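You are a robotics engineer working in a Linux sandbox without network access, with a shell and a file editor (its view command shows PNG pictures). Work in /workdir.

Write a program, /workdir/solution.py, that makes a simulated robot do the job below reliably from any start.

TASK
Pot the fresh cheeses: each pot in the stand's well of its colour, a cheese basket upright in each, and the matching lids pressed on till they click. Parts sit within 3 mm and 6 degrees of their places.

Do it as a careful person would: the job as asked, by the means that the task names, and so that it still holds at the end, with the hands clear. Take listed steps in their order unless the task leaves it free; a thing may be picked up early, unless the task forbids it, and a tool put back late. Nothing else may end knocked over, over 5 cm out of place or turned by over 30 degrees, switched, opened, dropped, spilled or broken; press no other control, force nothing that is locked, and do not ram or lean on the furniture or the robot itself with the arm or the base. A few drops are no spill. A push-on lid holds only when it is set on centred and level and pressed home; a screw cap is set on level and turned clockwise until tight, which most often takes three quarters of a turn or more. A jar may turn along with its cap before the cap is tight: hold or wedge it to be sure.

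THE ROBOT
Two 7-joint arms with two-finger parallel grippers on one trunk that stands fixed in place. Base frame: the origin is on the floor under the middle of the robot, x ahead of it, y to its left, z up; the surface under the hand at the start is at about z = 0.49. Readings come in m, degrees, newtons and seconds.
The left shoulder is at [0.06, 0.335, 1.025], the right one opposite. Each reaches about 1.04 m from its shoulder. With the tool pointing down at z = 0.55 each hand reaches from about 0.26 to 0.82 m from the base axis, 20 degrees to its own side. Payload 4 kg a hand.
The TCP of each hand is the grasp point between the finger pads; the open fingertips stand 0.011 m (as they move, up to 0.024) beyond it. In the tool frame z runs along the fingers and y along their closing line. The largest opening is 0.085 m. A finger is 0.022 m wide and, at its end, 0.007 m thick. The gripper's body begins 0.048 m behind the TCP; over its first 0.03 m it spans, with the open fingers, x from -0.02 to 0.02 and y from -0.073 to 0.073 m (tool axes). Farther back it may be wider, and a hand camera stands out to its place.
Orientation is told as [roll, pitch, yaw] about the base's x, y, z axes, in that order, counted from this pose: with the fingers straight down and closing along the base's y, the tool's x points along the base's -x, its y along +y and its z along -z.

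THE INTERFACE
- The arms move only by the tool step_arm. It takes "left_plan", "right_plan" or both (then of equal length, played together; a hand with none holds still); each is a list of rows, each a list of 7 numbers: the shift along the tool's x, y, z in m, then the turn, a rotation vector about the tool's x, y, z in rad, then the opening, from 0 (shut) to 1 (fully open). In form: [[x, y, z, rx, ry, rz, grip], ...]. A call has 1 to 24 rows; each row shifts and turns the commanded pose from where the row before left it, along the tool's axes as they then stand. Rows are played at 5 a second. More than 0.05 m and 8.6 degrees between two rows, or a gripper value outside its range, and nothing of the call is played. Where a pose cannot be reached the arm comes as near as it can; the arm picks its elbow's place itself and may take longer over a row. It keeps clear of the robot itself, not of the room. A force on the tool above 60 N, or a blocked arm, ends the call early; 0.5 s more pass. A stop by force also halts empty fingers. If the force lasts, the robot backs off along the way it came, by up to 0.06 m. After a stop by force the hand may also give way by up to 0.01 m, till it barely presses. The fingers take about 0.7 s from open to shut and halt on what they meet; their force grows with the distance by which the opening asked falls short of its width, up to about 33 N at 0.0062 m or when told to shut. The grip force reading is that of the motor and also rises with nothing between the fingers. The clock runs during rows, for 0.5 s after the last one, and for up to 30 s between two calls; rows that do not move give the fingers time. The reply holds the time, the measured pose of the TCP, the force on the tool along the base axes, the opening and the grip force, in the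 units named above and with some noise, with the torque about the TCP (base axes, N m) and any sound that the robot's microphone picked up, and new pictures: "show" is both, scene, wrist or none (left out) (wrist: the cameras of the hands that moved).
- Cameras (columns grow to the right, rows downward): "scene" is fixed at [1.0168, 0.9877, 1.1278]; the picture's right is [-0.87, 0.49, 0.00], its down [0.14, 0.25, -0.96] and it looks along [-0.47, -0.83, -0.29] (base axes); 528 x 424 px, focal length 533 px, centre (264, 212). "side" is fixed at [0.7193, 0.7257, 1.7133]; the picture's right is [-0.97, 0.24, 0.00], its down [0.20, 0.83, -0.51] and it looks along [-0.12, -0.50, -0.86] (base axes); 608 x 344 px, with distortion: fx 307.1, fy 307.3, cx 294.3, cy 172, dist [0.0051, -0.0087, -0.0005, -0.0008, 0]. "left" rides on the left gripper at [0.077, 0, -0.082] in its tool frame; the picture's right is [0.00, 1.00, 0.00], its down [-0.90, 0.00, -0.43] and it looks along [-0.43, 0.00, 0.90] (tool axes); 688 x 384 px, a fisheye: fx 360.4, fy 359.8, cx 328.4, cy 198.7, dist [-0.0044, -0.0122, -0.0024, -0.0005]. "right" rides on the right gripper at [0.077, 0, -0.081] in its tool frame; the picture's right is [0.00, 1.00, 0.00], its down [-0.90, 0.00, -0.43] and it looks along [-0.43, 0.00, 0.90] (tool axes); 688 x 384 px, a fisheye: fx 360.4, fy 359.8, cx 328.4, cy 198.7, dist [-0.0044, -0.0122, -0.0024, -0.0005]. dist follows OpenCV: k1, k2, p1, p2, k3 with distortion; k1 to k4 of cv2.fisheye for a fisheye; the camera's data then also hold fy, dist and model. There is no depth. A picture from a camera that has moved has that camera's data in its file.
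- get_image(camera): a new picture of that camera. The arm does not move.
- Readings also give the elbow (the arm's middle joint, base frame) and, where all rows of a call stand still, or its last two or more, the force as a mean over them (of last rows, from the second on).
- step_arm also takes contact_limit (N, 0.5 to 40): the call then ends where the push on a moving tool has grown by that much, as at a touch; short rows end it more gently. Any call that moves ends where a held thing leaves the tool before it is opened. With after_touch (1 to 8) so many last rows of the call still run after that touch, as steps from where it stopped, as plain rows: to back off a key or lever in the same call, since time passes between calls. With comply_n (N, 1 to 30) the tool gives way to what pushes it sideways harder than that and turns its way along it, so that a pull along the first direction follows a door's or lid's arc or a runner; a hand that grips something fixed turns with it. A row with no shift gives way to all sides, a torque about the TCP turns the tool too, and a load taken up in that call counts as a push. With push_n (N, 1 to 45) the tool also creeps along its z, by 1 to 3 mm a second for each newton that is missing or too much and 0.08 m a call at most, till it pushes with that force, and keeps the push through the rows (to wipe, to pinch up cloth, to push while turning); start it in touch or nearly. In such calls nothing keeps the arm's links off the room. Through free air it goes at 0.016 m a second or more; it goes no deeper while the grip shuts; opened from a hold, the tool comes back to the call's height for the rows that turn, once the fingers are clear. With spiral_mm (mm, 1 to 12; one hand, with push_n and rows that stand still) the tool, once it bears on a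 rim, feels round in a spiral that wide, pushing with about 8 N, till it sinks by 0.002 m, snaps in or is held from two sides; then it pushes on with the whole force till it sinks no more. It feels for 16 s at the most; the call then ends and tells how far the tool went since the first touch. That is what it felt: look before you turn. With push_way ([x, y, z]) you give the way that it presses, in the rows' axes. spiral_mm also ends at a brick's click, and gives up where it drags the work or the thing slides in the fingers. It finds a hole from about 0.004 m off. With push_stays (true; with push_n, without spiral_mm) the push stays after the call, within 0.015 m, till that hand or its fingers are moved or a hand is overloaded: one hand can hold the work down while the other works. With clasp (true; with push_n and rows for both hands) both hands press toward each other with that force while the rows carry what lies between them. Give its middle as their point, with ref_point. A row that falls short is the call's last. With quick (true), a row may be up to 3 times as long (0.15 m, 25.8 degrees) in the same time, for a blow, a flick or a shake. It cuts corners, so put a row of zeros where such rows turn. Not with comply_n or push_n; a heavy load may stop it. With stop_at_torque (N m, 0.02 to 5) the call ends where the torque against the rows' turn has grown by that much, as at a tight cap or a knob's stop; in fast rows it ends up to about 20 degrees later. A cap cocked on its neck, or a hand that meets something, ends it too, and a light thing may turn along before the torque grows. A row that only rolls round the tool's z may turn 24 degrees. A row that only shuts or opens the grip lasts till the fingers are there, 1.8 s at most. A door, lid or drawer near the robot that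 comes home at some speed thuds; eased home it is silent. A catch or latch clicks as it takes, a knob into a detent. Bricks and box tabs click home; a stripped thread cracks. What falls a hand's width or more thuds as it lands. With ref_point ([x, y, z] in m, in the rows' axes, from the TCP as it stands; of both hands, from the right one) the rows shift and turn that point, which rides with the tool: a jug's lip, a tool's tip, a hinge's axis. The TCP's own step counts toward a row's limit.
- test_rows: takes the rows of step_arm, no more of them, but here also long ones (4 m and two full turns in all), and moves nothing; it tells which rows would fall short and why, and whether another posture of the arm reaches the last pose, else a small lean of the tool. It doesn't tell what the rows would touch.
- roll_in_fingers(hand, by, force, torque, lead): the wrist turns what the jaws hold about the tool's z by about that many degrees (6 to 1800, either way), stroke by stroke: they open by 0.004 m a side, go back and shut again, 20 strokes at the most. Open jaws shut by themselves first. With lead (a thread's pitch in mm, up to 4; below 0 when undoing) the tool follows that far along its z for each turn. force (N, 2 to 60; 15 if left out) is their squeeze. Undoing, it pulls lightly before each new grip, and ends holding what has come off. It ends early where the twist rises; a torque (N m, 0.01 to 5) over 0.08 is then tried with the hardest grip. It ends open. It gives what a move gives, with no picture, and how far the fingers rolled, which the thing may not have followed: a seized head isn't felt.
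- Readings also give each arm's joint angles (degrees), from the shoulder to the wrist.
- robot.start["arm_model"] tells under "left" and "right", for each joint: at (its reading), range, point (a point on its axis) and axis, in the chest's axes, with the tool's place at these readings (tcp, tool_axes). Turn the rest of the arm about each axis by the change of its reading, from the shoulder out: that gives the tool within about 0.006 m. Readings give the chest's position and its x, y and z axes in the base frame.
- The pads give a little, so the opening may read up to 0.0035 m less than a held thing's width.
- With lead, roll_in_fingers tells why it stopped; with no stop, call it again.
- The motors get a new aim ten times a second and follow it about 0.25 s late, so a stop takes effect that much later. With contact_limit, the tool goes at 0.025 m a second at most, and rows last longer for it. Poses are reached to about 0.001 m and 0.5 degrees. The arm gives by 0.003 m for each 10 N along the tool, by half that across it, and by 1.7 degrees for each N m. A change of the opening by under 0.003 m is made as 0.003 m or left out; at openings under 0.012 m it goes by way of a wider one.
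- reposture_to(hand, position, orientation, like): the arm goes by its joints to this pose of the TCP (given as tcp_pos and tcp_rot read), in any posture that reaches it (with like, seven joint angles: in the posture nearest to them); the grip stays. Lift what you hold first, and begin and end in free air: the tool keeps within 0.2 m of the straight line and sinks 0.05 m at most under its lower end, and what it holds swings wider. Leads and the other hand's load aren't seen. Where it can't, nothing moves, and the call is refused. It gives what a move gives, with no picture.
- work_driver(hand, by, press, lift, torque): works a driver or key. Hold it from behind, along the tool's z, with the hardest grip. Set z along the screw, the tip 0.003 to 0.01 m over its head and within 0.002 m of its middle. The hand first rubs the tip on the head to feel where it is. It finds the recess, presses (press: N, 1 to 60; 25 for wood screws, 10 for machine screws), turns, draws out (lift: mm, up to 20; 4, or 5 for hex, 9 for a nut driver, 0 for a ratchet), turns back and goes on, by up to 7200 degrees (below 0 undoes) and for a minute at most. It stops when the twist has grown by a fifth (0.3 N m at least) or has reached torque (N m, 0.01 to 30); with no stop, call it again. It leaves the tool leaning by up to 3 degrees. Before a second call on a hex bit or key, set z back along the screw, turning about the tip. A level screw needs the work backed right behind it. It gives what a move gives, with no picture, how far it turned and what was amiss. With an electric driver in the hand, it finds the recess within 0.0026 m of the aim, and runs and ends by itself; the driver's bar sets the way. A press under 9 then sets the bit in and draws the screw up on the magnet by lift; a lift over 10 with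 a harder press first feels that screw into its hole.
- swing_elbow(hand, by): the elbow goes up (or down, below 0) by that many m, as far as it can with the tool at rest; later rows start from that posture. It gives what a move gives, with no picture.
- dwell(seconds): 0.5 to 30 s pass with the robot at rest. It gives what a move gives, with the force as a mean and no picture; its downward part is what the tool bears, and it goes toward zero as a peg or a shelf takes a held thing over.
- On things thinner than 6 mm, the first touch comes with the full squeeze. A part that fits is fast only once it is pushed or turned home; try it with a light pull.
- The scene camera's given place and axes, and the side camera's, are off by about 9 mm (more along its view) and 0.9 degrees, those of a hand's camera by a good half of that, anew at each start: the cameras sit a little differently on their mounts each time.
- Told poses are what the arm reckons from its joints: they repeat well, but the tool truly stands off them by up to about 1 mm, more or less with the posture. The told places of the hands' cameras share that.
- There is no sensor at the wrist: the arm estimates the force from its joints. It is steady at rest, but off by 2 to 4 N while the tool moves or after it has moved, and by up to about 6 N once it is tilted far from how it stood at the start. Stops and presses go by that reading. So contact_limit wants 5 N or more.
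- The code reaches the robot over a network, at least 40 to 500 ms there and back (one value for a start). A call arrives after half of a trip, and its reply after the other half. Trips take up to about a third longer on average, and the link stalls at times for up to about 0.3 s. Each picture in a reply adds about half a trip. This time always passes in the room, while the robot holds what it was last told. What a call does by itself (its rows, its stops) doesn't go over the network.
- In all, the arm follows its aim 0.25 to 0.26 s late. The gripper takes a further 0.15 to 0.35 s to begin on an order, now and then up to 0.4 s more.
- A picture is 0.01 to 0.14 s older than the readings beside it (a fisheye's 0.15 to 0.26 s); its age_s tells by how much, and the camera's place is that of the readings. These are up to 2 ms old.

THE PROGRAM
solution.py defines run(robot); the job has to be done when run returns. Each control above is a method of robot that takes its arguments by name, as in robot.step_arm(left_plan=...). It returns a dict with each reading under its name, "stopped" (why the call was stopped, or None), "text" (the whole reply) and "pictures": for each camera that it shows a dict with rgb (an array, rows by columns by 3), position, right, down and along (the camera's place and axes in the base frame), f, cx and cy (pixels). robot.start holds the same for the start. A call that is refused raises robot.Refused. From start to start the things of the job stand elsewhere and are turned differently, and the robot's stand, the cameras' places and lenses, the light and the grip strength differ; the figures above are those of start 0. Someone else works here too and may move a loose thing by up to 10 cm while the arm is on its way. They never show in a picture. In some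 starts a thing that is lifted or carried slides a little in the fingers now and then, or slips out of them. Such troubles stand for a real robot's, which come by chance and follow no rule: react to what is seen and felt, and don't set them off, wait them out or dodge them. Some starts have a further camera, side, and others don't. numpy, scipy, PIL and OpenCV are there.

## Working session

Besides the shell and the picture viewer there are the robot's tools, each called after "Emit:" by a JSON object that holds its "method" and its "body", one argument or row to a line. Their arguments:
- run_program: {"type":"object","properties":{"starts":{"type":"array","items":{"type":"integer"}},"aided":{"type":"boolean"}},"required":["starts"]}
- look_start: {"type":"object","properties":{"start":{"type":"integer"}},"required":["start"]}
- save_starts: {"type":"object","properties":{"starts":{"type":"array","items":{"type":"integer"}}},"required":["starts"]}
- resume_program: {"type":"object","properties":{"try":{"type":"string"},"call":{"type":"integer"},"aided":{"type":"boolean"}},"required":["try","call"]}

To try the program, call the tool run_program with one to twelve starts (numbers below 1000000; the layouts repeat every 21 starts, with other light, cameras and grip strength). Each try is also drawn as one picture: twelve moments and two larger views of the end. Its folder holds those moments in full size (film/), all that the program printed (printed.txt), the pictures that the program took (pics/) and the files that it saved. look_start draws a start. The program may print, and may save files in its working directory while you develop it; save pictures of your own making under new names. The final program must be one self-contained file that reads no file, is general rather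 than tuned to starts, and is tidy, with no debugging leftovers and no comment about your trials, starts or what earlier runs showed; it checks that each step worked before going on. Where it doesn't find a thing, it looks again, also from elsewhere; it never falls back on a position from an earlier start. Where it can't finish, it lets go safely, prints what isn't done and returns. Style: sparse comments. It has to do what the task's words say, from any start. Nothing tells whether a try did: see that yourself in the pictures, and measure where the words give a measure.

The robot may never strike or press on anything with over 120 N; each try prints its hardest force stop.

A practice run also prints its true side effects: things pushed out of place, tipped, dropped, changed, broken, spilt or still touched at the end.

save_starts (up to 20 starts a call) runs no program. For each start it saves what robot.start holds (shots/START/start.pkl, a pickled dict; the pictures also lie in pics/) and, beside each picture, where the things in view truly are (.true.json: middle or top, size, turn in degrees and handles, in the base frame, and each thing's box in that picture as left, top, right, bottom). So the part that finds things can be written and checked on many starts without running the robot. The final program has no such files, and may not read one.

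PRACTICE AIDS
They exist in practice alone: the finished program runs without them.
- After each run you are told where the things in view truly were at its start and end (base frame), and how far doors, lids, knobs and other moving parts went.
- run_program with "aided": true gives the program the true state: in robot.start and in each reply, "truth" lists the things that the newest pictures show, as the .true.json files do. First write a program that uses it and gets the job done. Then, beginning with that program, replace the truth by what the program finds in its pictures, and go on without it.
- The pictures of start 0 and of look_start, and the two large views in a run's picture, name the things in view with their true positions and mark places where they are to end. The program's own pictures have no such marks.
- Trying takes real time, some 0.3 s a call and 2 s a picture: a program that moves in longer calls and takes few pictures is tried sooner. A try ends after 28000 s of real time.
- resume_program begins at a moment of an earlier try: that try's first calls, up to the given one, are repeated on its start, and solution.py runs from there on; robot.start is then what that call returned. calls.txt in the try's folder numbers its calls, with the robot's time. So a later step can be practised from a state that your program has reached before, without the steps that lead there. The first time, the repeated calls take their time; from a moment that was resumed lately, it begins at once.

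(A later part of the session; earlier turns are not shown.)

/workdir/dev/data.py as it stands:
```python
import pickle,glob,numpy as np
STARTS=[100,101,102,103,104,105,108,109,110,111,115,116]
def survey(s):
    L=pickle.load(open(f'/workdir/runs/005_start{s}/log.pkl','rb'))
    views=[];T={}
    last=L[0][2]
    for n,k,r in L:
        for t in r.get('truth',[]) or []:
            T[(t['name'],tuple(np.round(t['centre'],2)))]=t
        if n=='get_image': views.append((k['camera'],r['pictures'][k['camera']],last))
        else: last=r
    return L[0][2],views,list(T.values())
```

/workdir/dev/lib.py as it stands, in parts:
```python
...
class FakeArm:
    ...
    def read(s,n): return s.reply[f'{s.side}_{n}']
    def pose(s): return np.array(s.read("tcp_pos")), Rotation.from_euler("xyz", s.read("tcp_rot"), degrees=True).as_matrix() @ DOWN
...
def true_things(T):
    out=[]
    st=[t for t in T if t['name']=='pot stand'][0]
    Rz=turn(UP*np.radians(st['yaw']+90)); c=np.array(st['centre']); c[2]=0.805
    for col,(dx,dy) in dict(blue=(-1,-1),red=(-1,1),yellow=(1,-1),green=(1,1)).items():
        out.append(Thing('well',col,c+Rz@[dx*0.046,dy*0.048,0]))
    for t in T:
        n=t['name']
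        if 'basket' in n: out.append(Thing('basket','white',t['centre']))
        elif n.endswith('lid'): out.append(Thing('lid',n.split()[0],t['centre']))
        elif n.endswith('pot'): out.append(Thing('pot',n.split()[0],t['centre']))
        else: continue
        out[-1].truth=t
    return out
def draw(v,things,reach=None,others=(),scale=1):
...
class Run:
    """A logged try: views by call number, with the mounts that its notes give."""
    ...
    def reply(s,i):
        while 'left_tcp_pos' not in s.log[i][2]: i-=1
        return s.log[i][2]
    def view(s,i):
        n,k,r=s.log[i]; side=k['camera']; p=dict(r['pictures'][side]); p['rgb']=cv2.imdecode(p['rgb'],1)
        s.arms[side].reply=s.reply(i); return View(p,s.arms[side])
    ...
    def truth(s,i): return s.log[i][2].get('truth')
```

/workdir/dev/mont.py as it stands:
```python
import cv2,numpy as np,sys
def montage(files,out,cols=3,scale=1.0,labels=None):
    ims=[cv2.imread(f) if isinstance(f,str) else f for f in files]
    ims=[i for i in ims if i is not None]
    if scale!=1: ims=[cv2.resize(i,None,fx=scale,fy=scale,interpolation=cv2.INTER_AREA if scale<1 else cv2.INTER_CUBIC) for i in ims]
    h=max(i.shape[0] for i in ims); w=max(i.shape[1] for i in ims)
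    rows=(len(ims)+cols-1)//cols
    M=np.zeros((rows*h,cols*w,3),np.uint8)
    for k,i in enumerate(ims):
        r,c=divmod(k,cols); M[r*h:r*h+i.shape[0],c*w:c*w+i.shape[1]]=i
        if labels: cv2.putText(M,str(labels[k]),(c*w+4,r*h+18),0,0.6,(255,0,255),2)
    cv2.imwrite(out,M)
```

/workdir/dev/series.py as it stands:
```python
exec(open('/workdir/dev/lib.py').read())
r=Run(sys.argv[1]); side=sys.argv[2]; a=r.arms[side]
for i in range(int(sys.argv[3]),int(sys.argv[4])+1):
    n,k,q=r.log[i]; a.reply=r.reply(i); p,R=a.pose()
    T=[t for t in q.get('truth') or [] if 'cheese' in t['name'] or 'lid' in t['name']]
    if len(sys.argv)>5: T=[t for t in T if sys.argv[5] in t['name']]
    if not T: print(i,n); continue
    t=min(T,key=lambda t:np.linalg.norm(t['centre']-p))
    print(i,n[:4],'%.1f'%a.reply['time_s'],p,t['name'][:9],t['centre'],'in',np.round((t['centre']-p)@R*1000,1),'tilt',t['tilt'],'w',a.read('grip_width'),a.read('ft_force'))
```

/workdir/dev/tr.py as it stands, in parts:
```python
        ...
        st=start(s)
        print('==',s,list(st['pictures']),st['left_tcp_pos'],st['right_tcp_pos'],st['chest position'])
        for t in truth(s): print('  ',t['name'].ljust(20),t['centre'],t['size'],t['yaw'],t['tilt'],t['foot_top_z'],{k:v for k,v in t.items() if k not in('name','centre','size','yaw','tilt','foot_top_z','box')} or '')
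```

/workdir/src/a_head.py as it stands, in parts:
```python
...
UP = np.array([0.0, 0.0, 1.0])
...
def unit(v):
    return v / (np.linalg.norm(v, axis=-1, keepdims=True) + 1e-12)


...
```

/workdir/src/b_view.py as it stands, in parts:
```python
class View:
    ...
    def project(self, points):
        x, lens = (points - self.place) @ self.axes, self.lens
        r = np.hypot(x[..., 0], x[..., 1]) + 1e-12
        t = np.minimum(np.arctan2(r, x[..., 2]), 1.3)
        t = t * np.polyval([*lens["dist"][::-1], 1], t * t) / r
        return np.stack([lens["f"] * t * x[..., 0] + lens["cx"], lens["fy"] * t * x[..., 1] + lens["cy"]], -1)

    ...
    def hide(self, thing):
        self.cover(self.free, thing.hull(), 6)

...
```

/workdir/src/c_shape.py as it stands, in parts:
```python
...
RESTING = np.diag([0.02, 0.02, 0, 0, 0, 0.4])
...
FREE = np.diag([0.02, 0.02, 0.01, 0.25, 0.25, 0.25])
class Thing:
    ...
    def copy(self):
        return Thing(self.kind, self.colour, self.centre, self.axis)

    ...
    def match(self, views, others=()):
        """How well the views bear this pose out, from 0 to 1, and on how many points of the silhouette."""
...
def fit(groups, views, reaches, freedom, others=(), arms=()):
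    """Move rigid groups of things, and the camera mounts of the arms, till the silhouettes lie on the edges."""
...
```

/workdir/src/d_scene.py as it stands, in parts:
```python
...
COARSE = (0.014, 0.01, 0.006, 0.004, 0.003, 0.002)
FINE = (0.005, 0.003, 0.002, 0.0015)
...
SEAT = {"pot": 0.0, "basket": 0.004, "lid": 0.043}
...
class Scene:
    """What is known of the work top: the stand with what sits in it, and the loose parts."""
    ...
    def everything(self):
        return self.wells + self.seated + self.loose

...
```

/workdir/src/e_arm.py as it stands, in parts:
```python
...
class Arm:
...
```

```bash
cd /workdir && cat >> dev/lib.py <<'E'
def true_scene(r,i):
    """Scene from the logged truth up to call i (parts taken as upright)."""
    T=r.truth(i); st=None
    for j in range(i,-1,-1):
        st=[t for t in r.truth(j) or [] if t['name']=='pot stand']
        if st: break
    things=true_things([t for t in T if t['name']!='pot stand']+st); sc=Scene(things[:4])
    side=r.log[i][1].get('camera','left'); a=r.arms[side]; a.reply=r.reply(i); p=a.pose()[0]; sc.inhand=None
    for t in sorted(things[4:],key=lambda t:t.centre[2]):
        w=min(sc.wells,key=lambda w:np.linalg.norm((w.centre-t.centre)[:2]))
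        if np.linalg.norm((w.centre-t.centre)[:2])<0.004 and abs(t.centre[2]-(0.798+SEAT[t.kind]+t.shape.height/2))<0.003: sc.seated.append(t)
        elif np.linalg.norm(t.centre-p)<0.055 and t.centre[2]>0.83: sc.inhand=t
        else: sc.loose.append(t)
    return sc
E
cat > dev/t6.py <<'E'
exec(open('/workdir/dev/lib.py').read())
ims=[]
for a in sys.argv[1:]:
    name,i=a.split(':'); r=Run(name); i=int(i); v=r.view(i); sc=true_scene(r,i)
    if sc.inhand: v.hide(sc.inhand)
    parts=sc.wells+sc.seated; fit([parts],[v],FINE,RESTING,sc.everything())
    print(a,' '.join('%s%s %.2f/%d'%(t.colour[0],t.kind[0],*t.match([v],sc.everything())) for t in parts))
    ims.append(draw(v,parts,0.002,sc.everything(),2)[:560,300:1060])
montage(ims,'v/a.png',2)
E
grep -B1 'stand is not' runs/007_start229/notes.txt | cut -c1-120 | head -2; python3 dev/t6.py 007_start216:276 007_start216:284 007_start229:281 007_start10:284
```

```text
[281 503] stand [-0.0017  0.0005  0.    ] [0.2886 0.5166 0.3723 0.7184] [39. 35. 26. 18.]
[281 503] TROUBLE the stand is not where it was
007_start216:276 bw 0.56/45 rw 0.57/18 yw 0.73/38 gw 0.34/12 rp 0.00/0 bp 0.41/11 gp 0.00/0 yp 0.00/0 wb 0.00/0 wb 0.00/0 wb 0.70/37 wb 0.76/33 gl 0.00/0
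007_start216:284 bw 0.55/45 rw 0.65/17 yw 0.73/38 gw 0.35/11 rp 0.00/0 bp 0.40/11 gp 0.00/0 yp 0.00/0 wb 0.00/0 wb 0.00/0 wb 0.73/36 wb 0.82/33 gl 0.00/0
007_start229:281 bw 0.51/47 rw 0.55/36 yw 0.67/25 gw 0.62/19 rp 0.00/0 bp 0.27/14 gp 0.00/0 yp 0.00/0 wb 0.77/27 wb 0.00/0 wb 0.00/0 wb 0.88/35 gl 0.54/21 rl 0.59/34
007_start10:284 bw 0.71/20 rw 0.00/0 yw 0.64/45 gw 0.72/39 rp 0.00/0 bp 0.00/0 gp 0.00/0 yp 0.70/9 wb 0.00/0 wb 0.80/41 wb 0.73/35 wb 0.00/0
```

View /workdir/v/a.png

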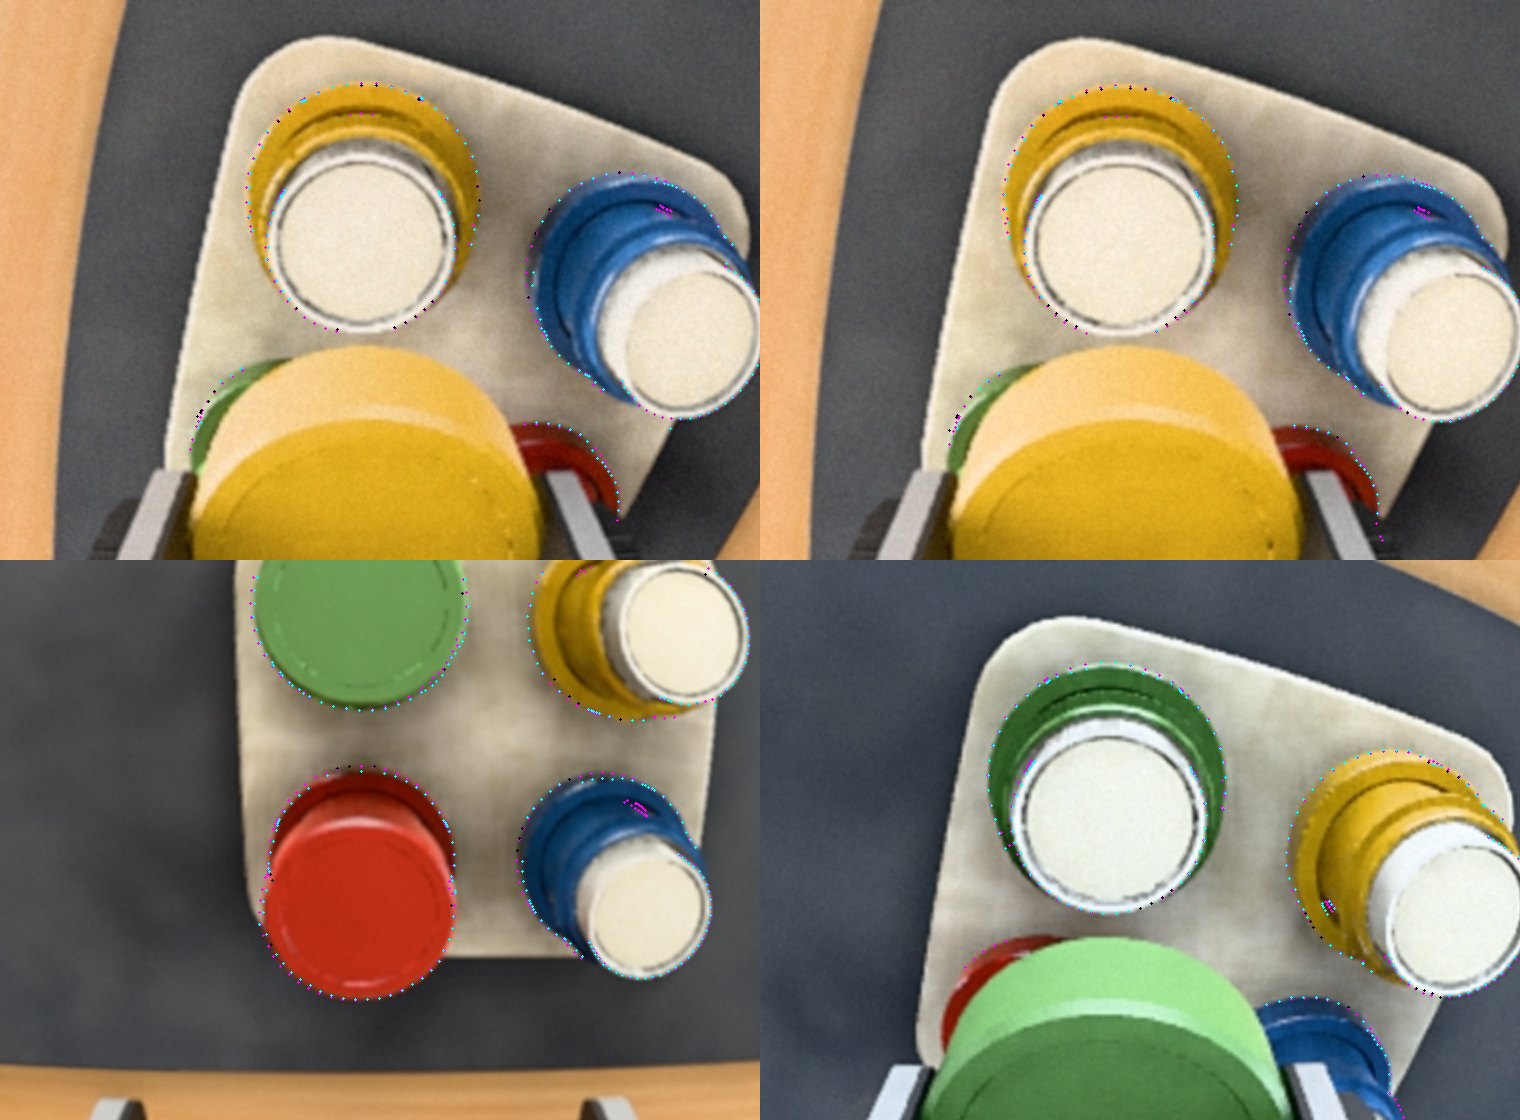

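```bash
cd /workdir && for a in 229:39 216:69 216:79 10:158 214:153; do s=${a%:*}; i=${a#*:}; grep -B2 "^\[$i .*TROUBLE" runs/007_start$s/notes.txt | grep confirm | cut -c1-100; done; python3 dev/series.py 007_start229 left 34 39 yellow\ ch | cut -c1-130 | tail -4; python3 dev/series.py 007_start10 right 154 158 basket | cut -c1-130|tail -3; grep -E '^\[(18[0-9]|19[0-4]) ' runs/007_start229/notes.txt | grep -E 'put|pick|around|reply' | cut -c1-230 | head -5; python3 - <<'E'
exec(open('/workdir/dev/lib.py').read())
ims=[]
for n,i in (('229',39),('216',69),('216',79),('10',158),('214',153),('214',151)):
    r=Run('007_start'+n); im=r.view(i).rgb[...,::-1].copy(); cv2.putText(im,f'{n}:{i}',(5,25),0,.8,(0,0,255),2); ims.append(im[:,100:600])
montage(ims,'v/a.png',3)
r=Run('007_start229')
for i in (190,191,192): q=r.reply(i); print(i,q['right_tcp_pos'],q['right_tcp_rot'],q['right_joint angles'],q['right_elbow'])
E
```

```text
[39 96] confirm yellow pot [ 0.004  -0.0002  0.    ] 0.0644 91
[69 147] confirm green pot [-0.0018  0.0008  0.    ] 0.3656 96
[79 164] confirm green pot [-0.0019  0.0002  0.    ] 0.3303 96
[158 267] confirm basket [ 0.     -0.0001  0.    ] 0.0212 82
[153 304] confirm basket [-0.0001 -0.      0.    ] 0.0146 82
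36 step 93.9 [0.674 0.427 0.932] yellow ch [0.674, 0.427, 0.809] in [ -0.2  -1.1 123.5] tilt 0 w 0.0784 [-0.9, 1.6, 0.4]
37 get_ 93.9 [0.674 0.427 0.932] yellow ch [0.674, 0.427, 0.809] in [ -0.2  -1.1 123.5] tilt 0 w 0.0784 [-0.9, 1.6, 0.4]
38 step 95.7 [0.675 0.427 0.874] yellow ch [0.611, 0.454, 0.809] in [-63.6 -26.4  64.8] tilt 0 w 0.0784 [-1.3, 0.5, 0.3]
39 get_ 95.7 [0.675 0.427 0.874] yellow ch [0.586, 0.465, 0.809] in [-88.6 -37.3  64.9] tilt 0 w 0.0784 [-1.3, 0.5, 0.3]
156 get_ 265.5 [ 0.357 -0.471  1.122] cheese ba [0.547, -0.082, 0.813] in [ 189.1 -387.1  311.8] tilt 0 w 0.0744 [0.4, 0.6, -0.2]
157 step 267.1 [ 0.357 -0.471  1.123] cheese ba [0.547, -0.082, 0.813] in [ 189.1 -387.1  311.9] tilt 0 w 0.0744 [-0.2, 0.9, -0.1]
158 get_ 267.1 [ 0.357 -0.471  1.123] cheese ba [0.547, -0.082, 0.813] in [ 189.1 -387.1  311.9] tilt 0 w 0.0744 [-0.2, 0.9, -0.1]
[183 331] around basket [ 0.0056 -0.0004  0.0163] [-0.8651 -0.0024 -0.5015] [-0.0001 -0.0003  0.0004] [ 0.0013 -0.0003 -0.0023] 0.7506
[185 335] put basket [0.56   0.06   0.8118] [-0. -0.  1.] 3.4966 None
[190 345]    reply ["stopped in row 3 (right hand): the force on the tool changed by as much as was asked; the commanded pose now lies on the row's line, as far along as t"]
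[192 348]    reply ["right hand out of reach, approached as far as the arm can: row 1 (row 1: the arm would meet the robot's body; short by 0.019 m and 0.0 degrees)"]
[193 349]    reply ["right hand out of reach, approached as far as the arm can: row 1 (row 1: the arm would meet the robot's body; short by 0.029 m and 0.0 degrees)"]
190 [0.5488, 0.0594, 0.8259] [0.2, -60.0, -0.1] [99.7, 75.9, 67.4, 107.7, 63.8, -5.5, 35.3] [0.0001, 0.0749, 1.1222]
191 [0.5488, 0.0594, 0.8259] [0.2, -60.0, -0.1] [99.7, 75.9, 67.4, 107.7, 63.8, -5.6, 35.3] [0.0001, 0.0749, 1.1222]
192 [0.5306, 0.0597, 0.8369] [0.3, -60.0, -0.2] [101.8, 73.1, 66.4, 109.6, 64.6, -3.3, 35.7] [-0.013, 0.068, 1.142]
```

View /workdir/v/a.png

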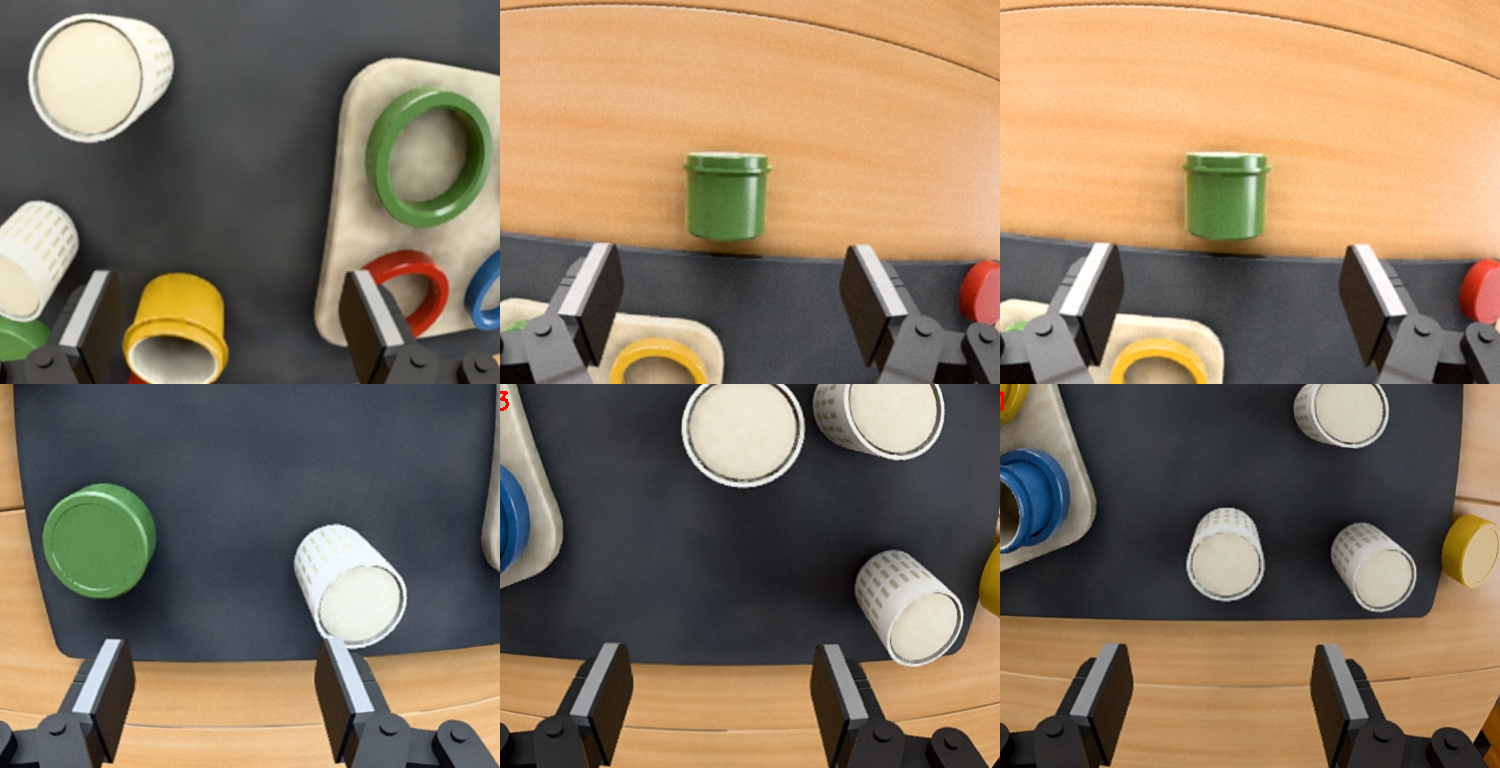

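```bash
cd /workdir && cat > dev/elbow.py <<'E'
exec(open('/workdir/dev/lib.py').read())
from PIL import Image
ims=[]
for name in sys.argv[1:]:
    r=Run(name); rb=types.SimpleNamespace(start=r.log[0][2]); im=np.full((200,760,3),255,np.uint8)
    for y in (-90,-45,0,45,90): cv2.line(im,(0,100-y),(760,100-y),(200,200,200),1)
    for side,col in (('left',(255,0,0)),('right',(0,0,255))):
        a=Arm(rb,side); pts=[]; low=9; j6=[]
        for i,(n,k,q) in enumerate(r.log):
            if 'left_tcp_pos' not in q: continue
            a.reply=q; p,R=a.pose(); w=p-a.links[2]*R[:,2]; line=unit(w-a.shoulder); up=unit(UP-line*line[2]); e=np.array(a.read('elbow'))-a.shoulder
            sw=np.degrees(np.arctan2(e@np.cross(up,line)*a.outward,e@up)); pts.append((int(i*1.7),int(100-sw))); low=min(low,a.read('elbow')[2])
            J=a.read('joint angles'); j6.append(J)
            if J[5]<10: cv2.circle(im,pts[-1],3,(0,160,0),-1)
        cv2.polylines(im,[np.int32(pts)],False,col,1); j6=np.array(j6)
        print(name[4:],side[0],'low elbow %.2f'%low,'min',j6.min(0).astype(int),'max',j6.max(0).astype(int))
    cv2.putText(im,name,(5,15),0,.5,(0,0,0),1); ims.append(im)
montage(ims,'v/a.png',2)
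E
python3 dev/elbow.py 007_start{16,10,214,216,229,230,213,211} | cut -c1-120; grep -E 'try green|confirm green pot' runs/007_start216/notes.txt | cut -c1-150 | head -8
```

```text
start16 l low elbow 1.22 min [-69   0 -61  42 -11  40 -67] max [ 28  62 -13 114  40  91 136]
start16 r low elbow 1.19 min [-63   2 -79  20   0  45 -82] max [ 38  67  -2 109  54  98 139]
start10 l low elbow 1.18 min [ -87    0  -79   32  -20   37 -134] max [ 87  69  10 114  53  97 161]
start10 r low elbow 1.18 min [-47  -9 -62  28 -53  29 -80] max [ 81  68  89 105  58  88 139]
start214 l low elbow 1.09 min [-89  -9 -88  35 -15  39 -63] max [ 31  82 -21 117  50  98 141]
start214 r low elbow 1.23 min [-40   0 -54  23 -30  30 -82] max [ 71  60  54 112  70  97 144]
start216 l low elbow 1.24 min [ -91   -2  -79   39  -35   40 -141] max [ 70  60   2 115  70  96 139]
start216 r low elbow 1.07 min [ -96    1  -96   36    0   38 -117] max [ 58  84   1 111 103 107 142]
start229 l low elbow 1.15 min [-73   2 -68  31 -20  27 -91] max [ 43  74  20 107  42  96 173]
start229 r low elbow 1.12 min [ -42    1  -56   42  -11 -104 -122] max [101  75 116 109 146  88 166]
start230 l low elbow 1.19 min [-66   0 -65  27 -13  40 -81] max [ 40  68  -7 114  47 101 152]
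start230 r low elbow 1.09 min [-14 -82 -25  31 -28  34 -67] max [175  66 123 102  76 104 142]
start213 l low elbow 1.19 min [ -67    0  -62   25  -16   37 -107] max [ 62  66  -4 114 103 100 148]
start213 r low elbow 1.22 min [ -62    2  -79   32   -8   26 -104] max [ 34  63 -10 116  51  96 143]
start211 l low elbow 1.22 min [ -51   -1  -47   37  -16   36 -122] max [ 24  62   6 115  32  95 149]
start211 r low elbow 1.25 min [-50   2 -65  38   1  43 -80] max [ 29  58 -16 110  47  95 139]
[34 72] try green [0.5059 0.5485 0.8012] green lid [0.5085 0.5486 0.795 ] [-0.0098 -0.0059  0.9999] 0.5380 268
[34 72] try green [0.7975 0.1446 0.8012] green pot [0.7941 0.1447 0.7957] [0.9913 0.0973 0.0882] 0.5246 418
[69 147] confirm green pot [-0.0018  0.0008  0.    ] 0.3656 96
[79 164] confirm green pot [-0.0019  0.0002  0.    ] 0.3303 96
[91 192] confirm green pot [0.0001 0.0001 0.    ] 0.4995 90
[93 194] confirm green pot [ 0.0002 -0.0001  0.    ] 0.6782 84
[105 216] confirm green pot [-0.0047 -0.0044  0.    ] 0.9218 90
[125 258] confirm green pot [0.0002 0.0002 0.    ] 0.7540 111
```

View /workdir/v/a.png

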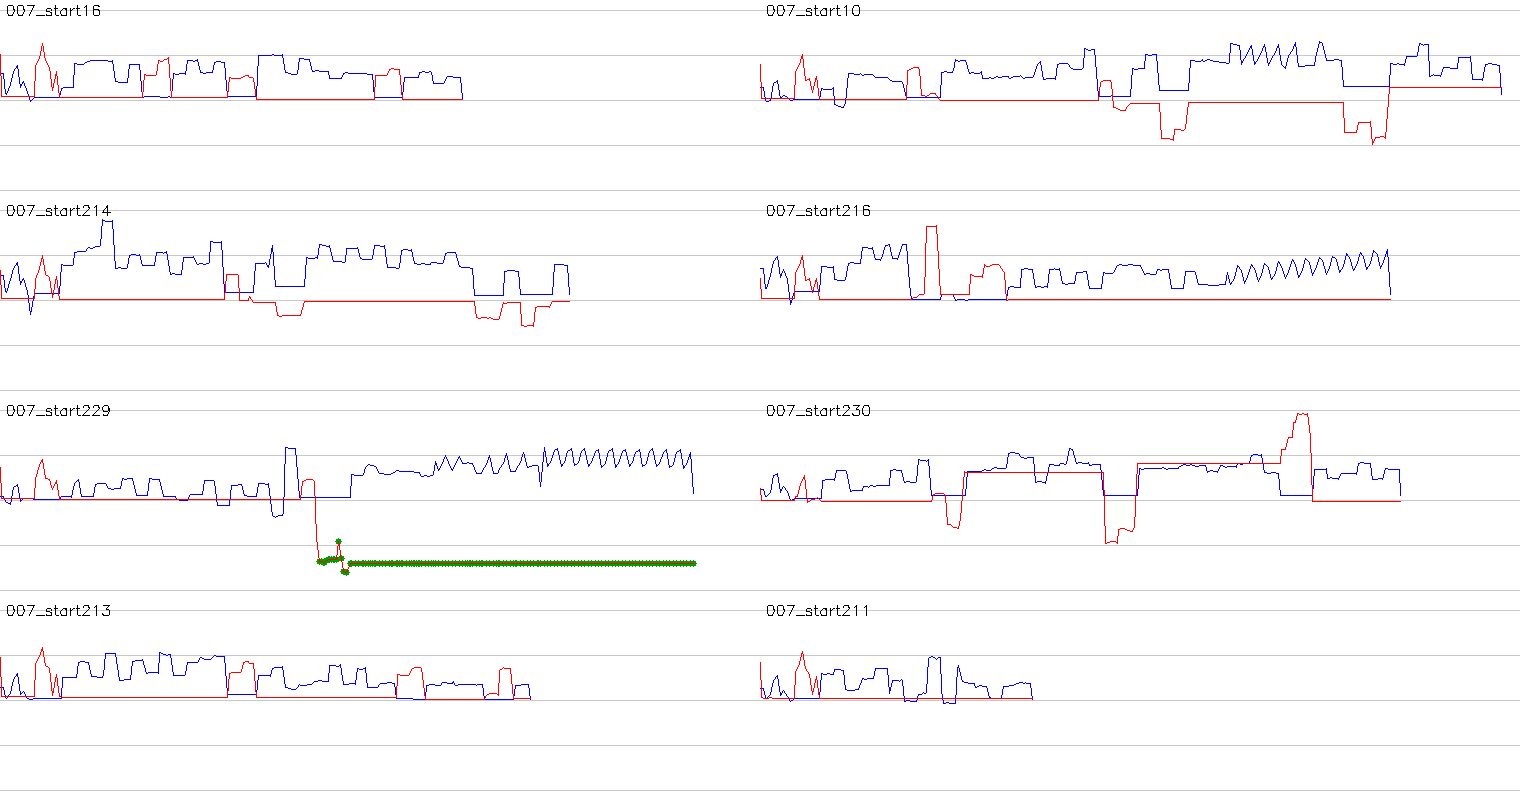

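```bash
cd /workdir && cat > dev/t7.py <<'E'
exec(open('/workdir/dev/lib.py').read())
r=Run('007_start216'); ims=[]
for i in (69,91,93):
    v=r.view(i)
    for fr in (RESTING,FREE):
        t=Thing('pot','green',[0.7941,0.1447,0.7957],[0.9913,0.0973,0.0882]); fit([[t]],[v],COARSE[1:3]+FINE,fr); print(i,t.centre,t.axis,t.match([v]))
        u=np.int32(v.project(t.centre)*4); im=draw(v,[t],0.002,(),4); ims.append(im[max(u[1]-240,0):,max(u[0]-240,0):][:480,:480])
ims=ims[::2]+ims[1::2]
montage([cv2.resize(i,(400,400)) for i in ims],'v/a.png',3)
E
python3 dev/t7.py
```

```text
69 [0.793 0.146 0.796] [0.993 0.078 0.088] (np.float64(0.37694955432737265), 96)
69 [0.794 0.145 0.792] [0.997 0.077 0.031] (np.float64(0.6656207949936205), 88)
91 [0.795 0.145 0.796] [0.993 0.083 0.088] (np.float64(0.47714840537433356), 90)
91 [0.799 0.145 0.789] [0.987 0.074 0.145] (np.float64(0.6497427411622203), 92)
93 [0.795 0.145 0.796] [0.992 0.086 0.088] (np.float64(0.5776019596205189), 90)
93 [0.796 0.145 0.794] [0.992 0.07  0.103] (np.float64(0.7290372347134977), 84)
```

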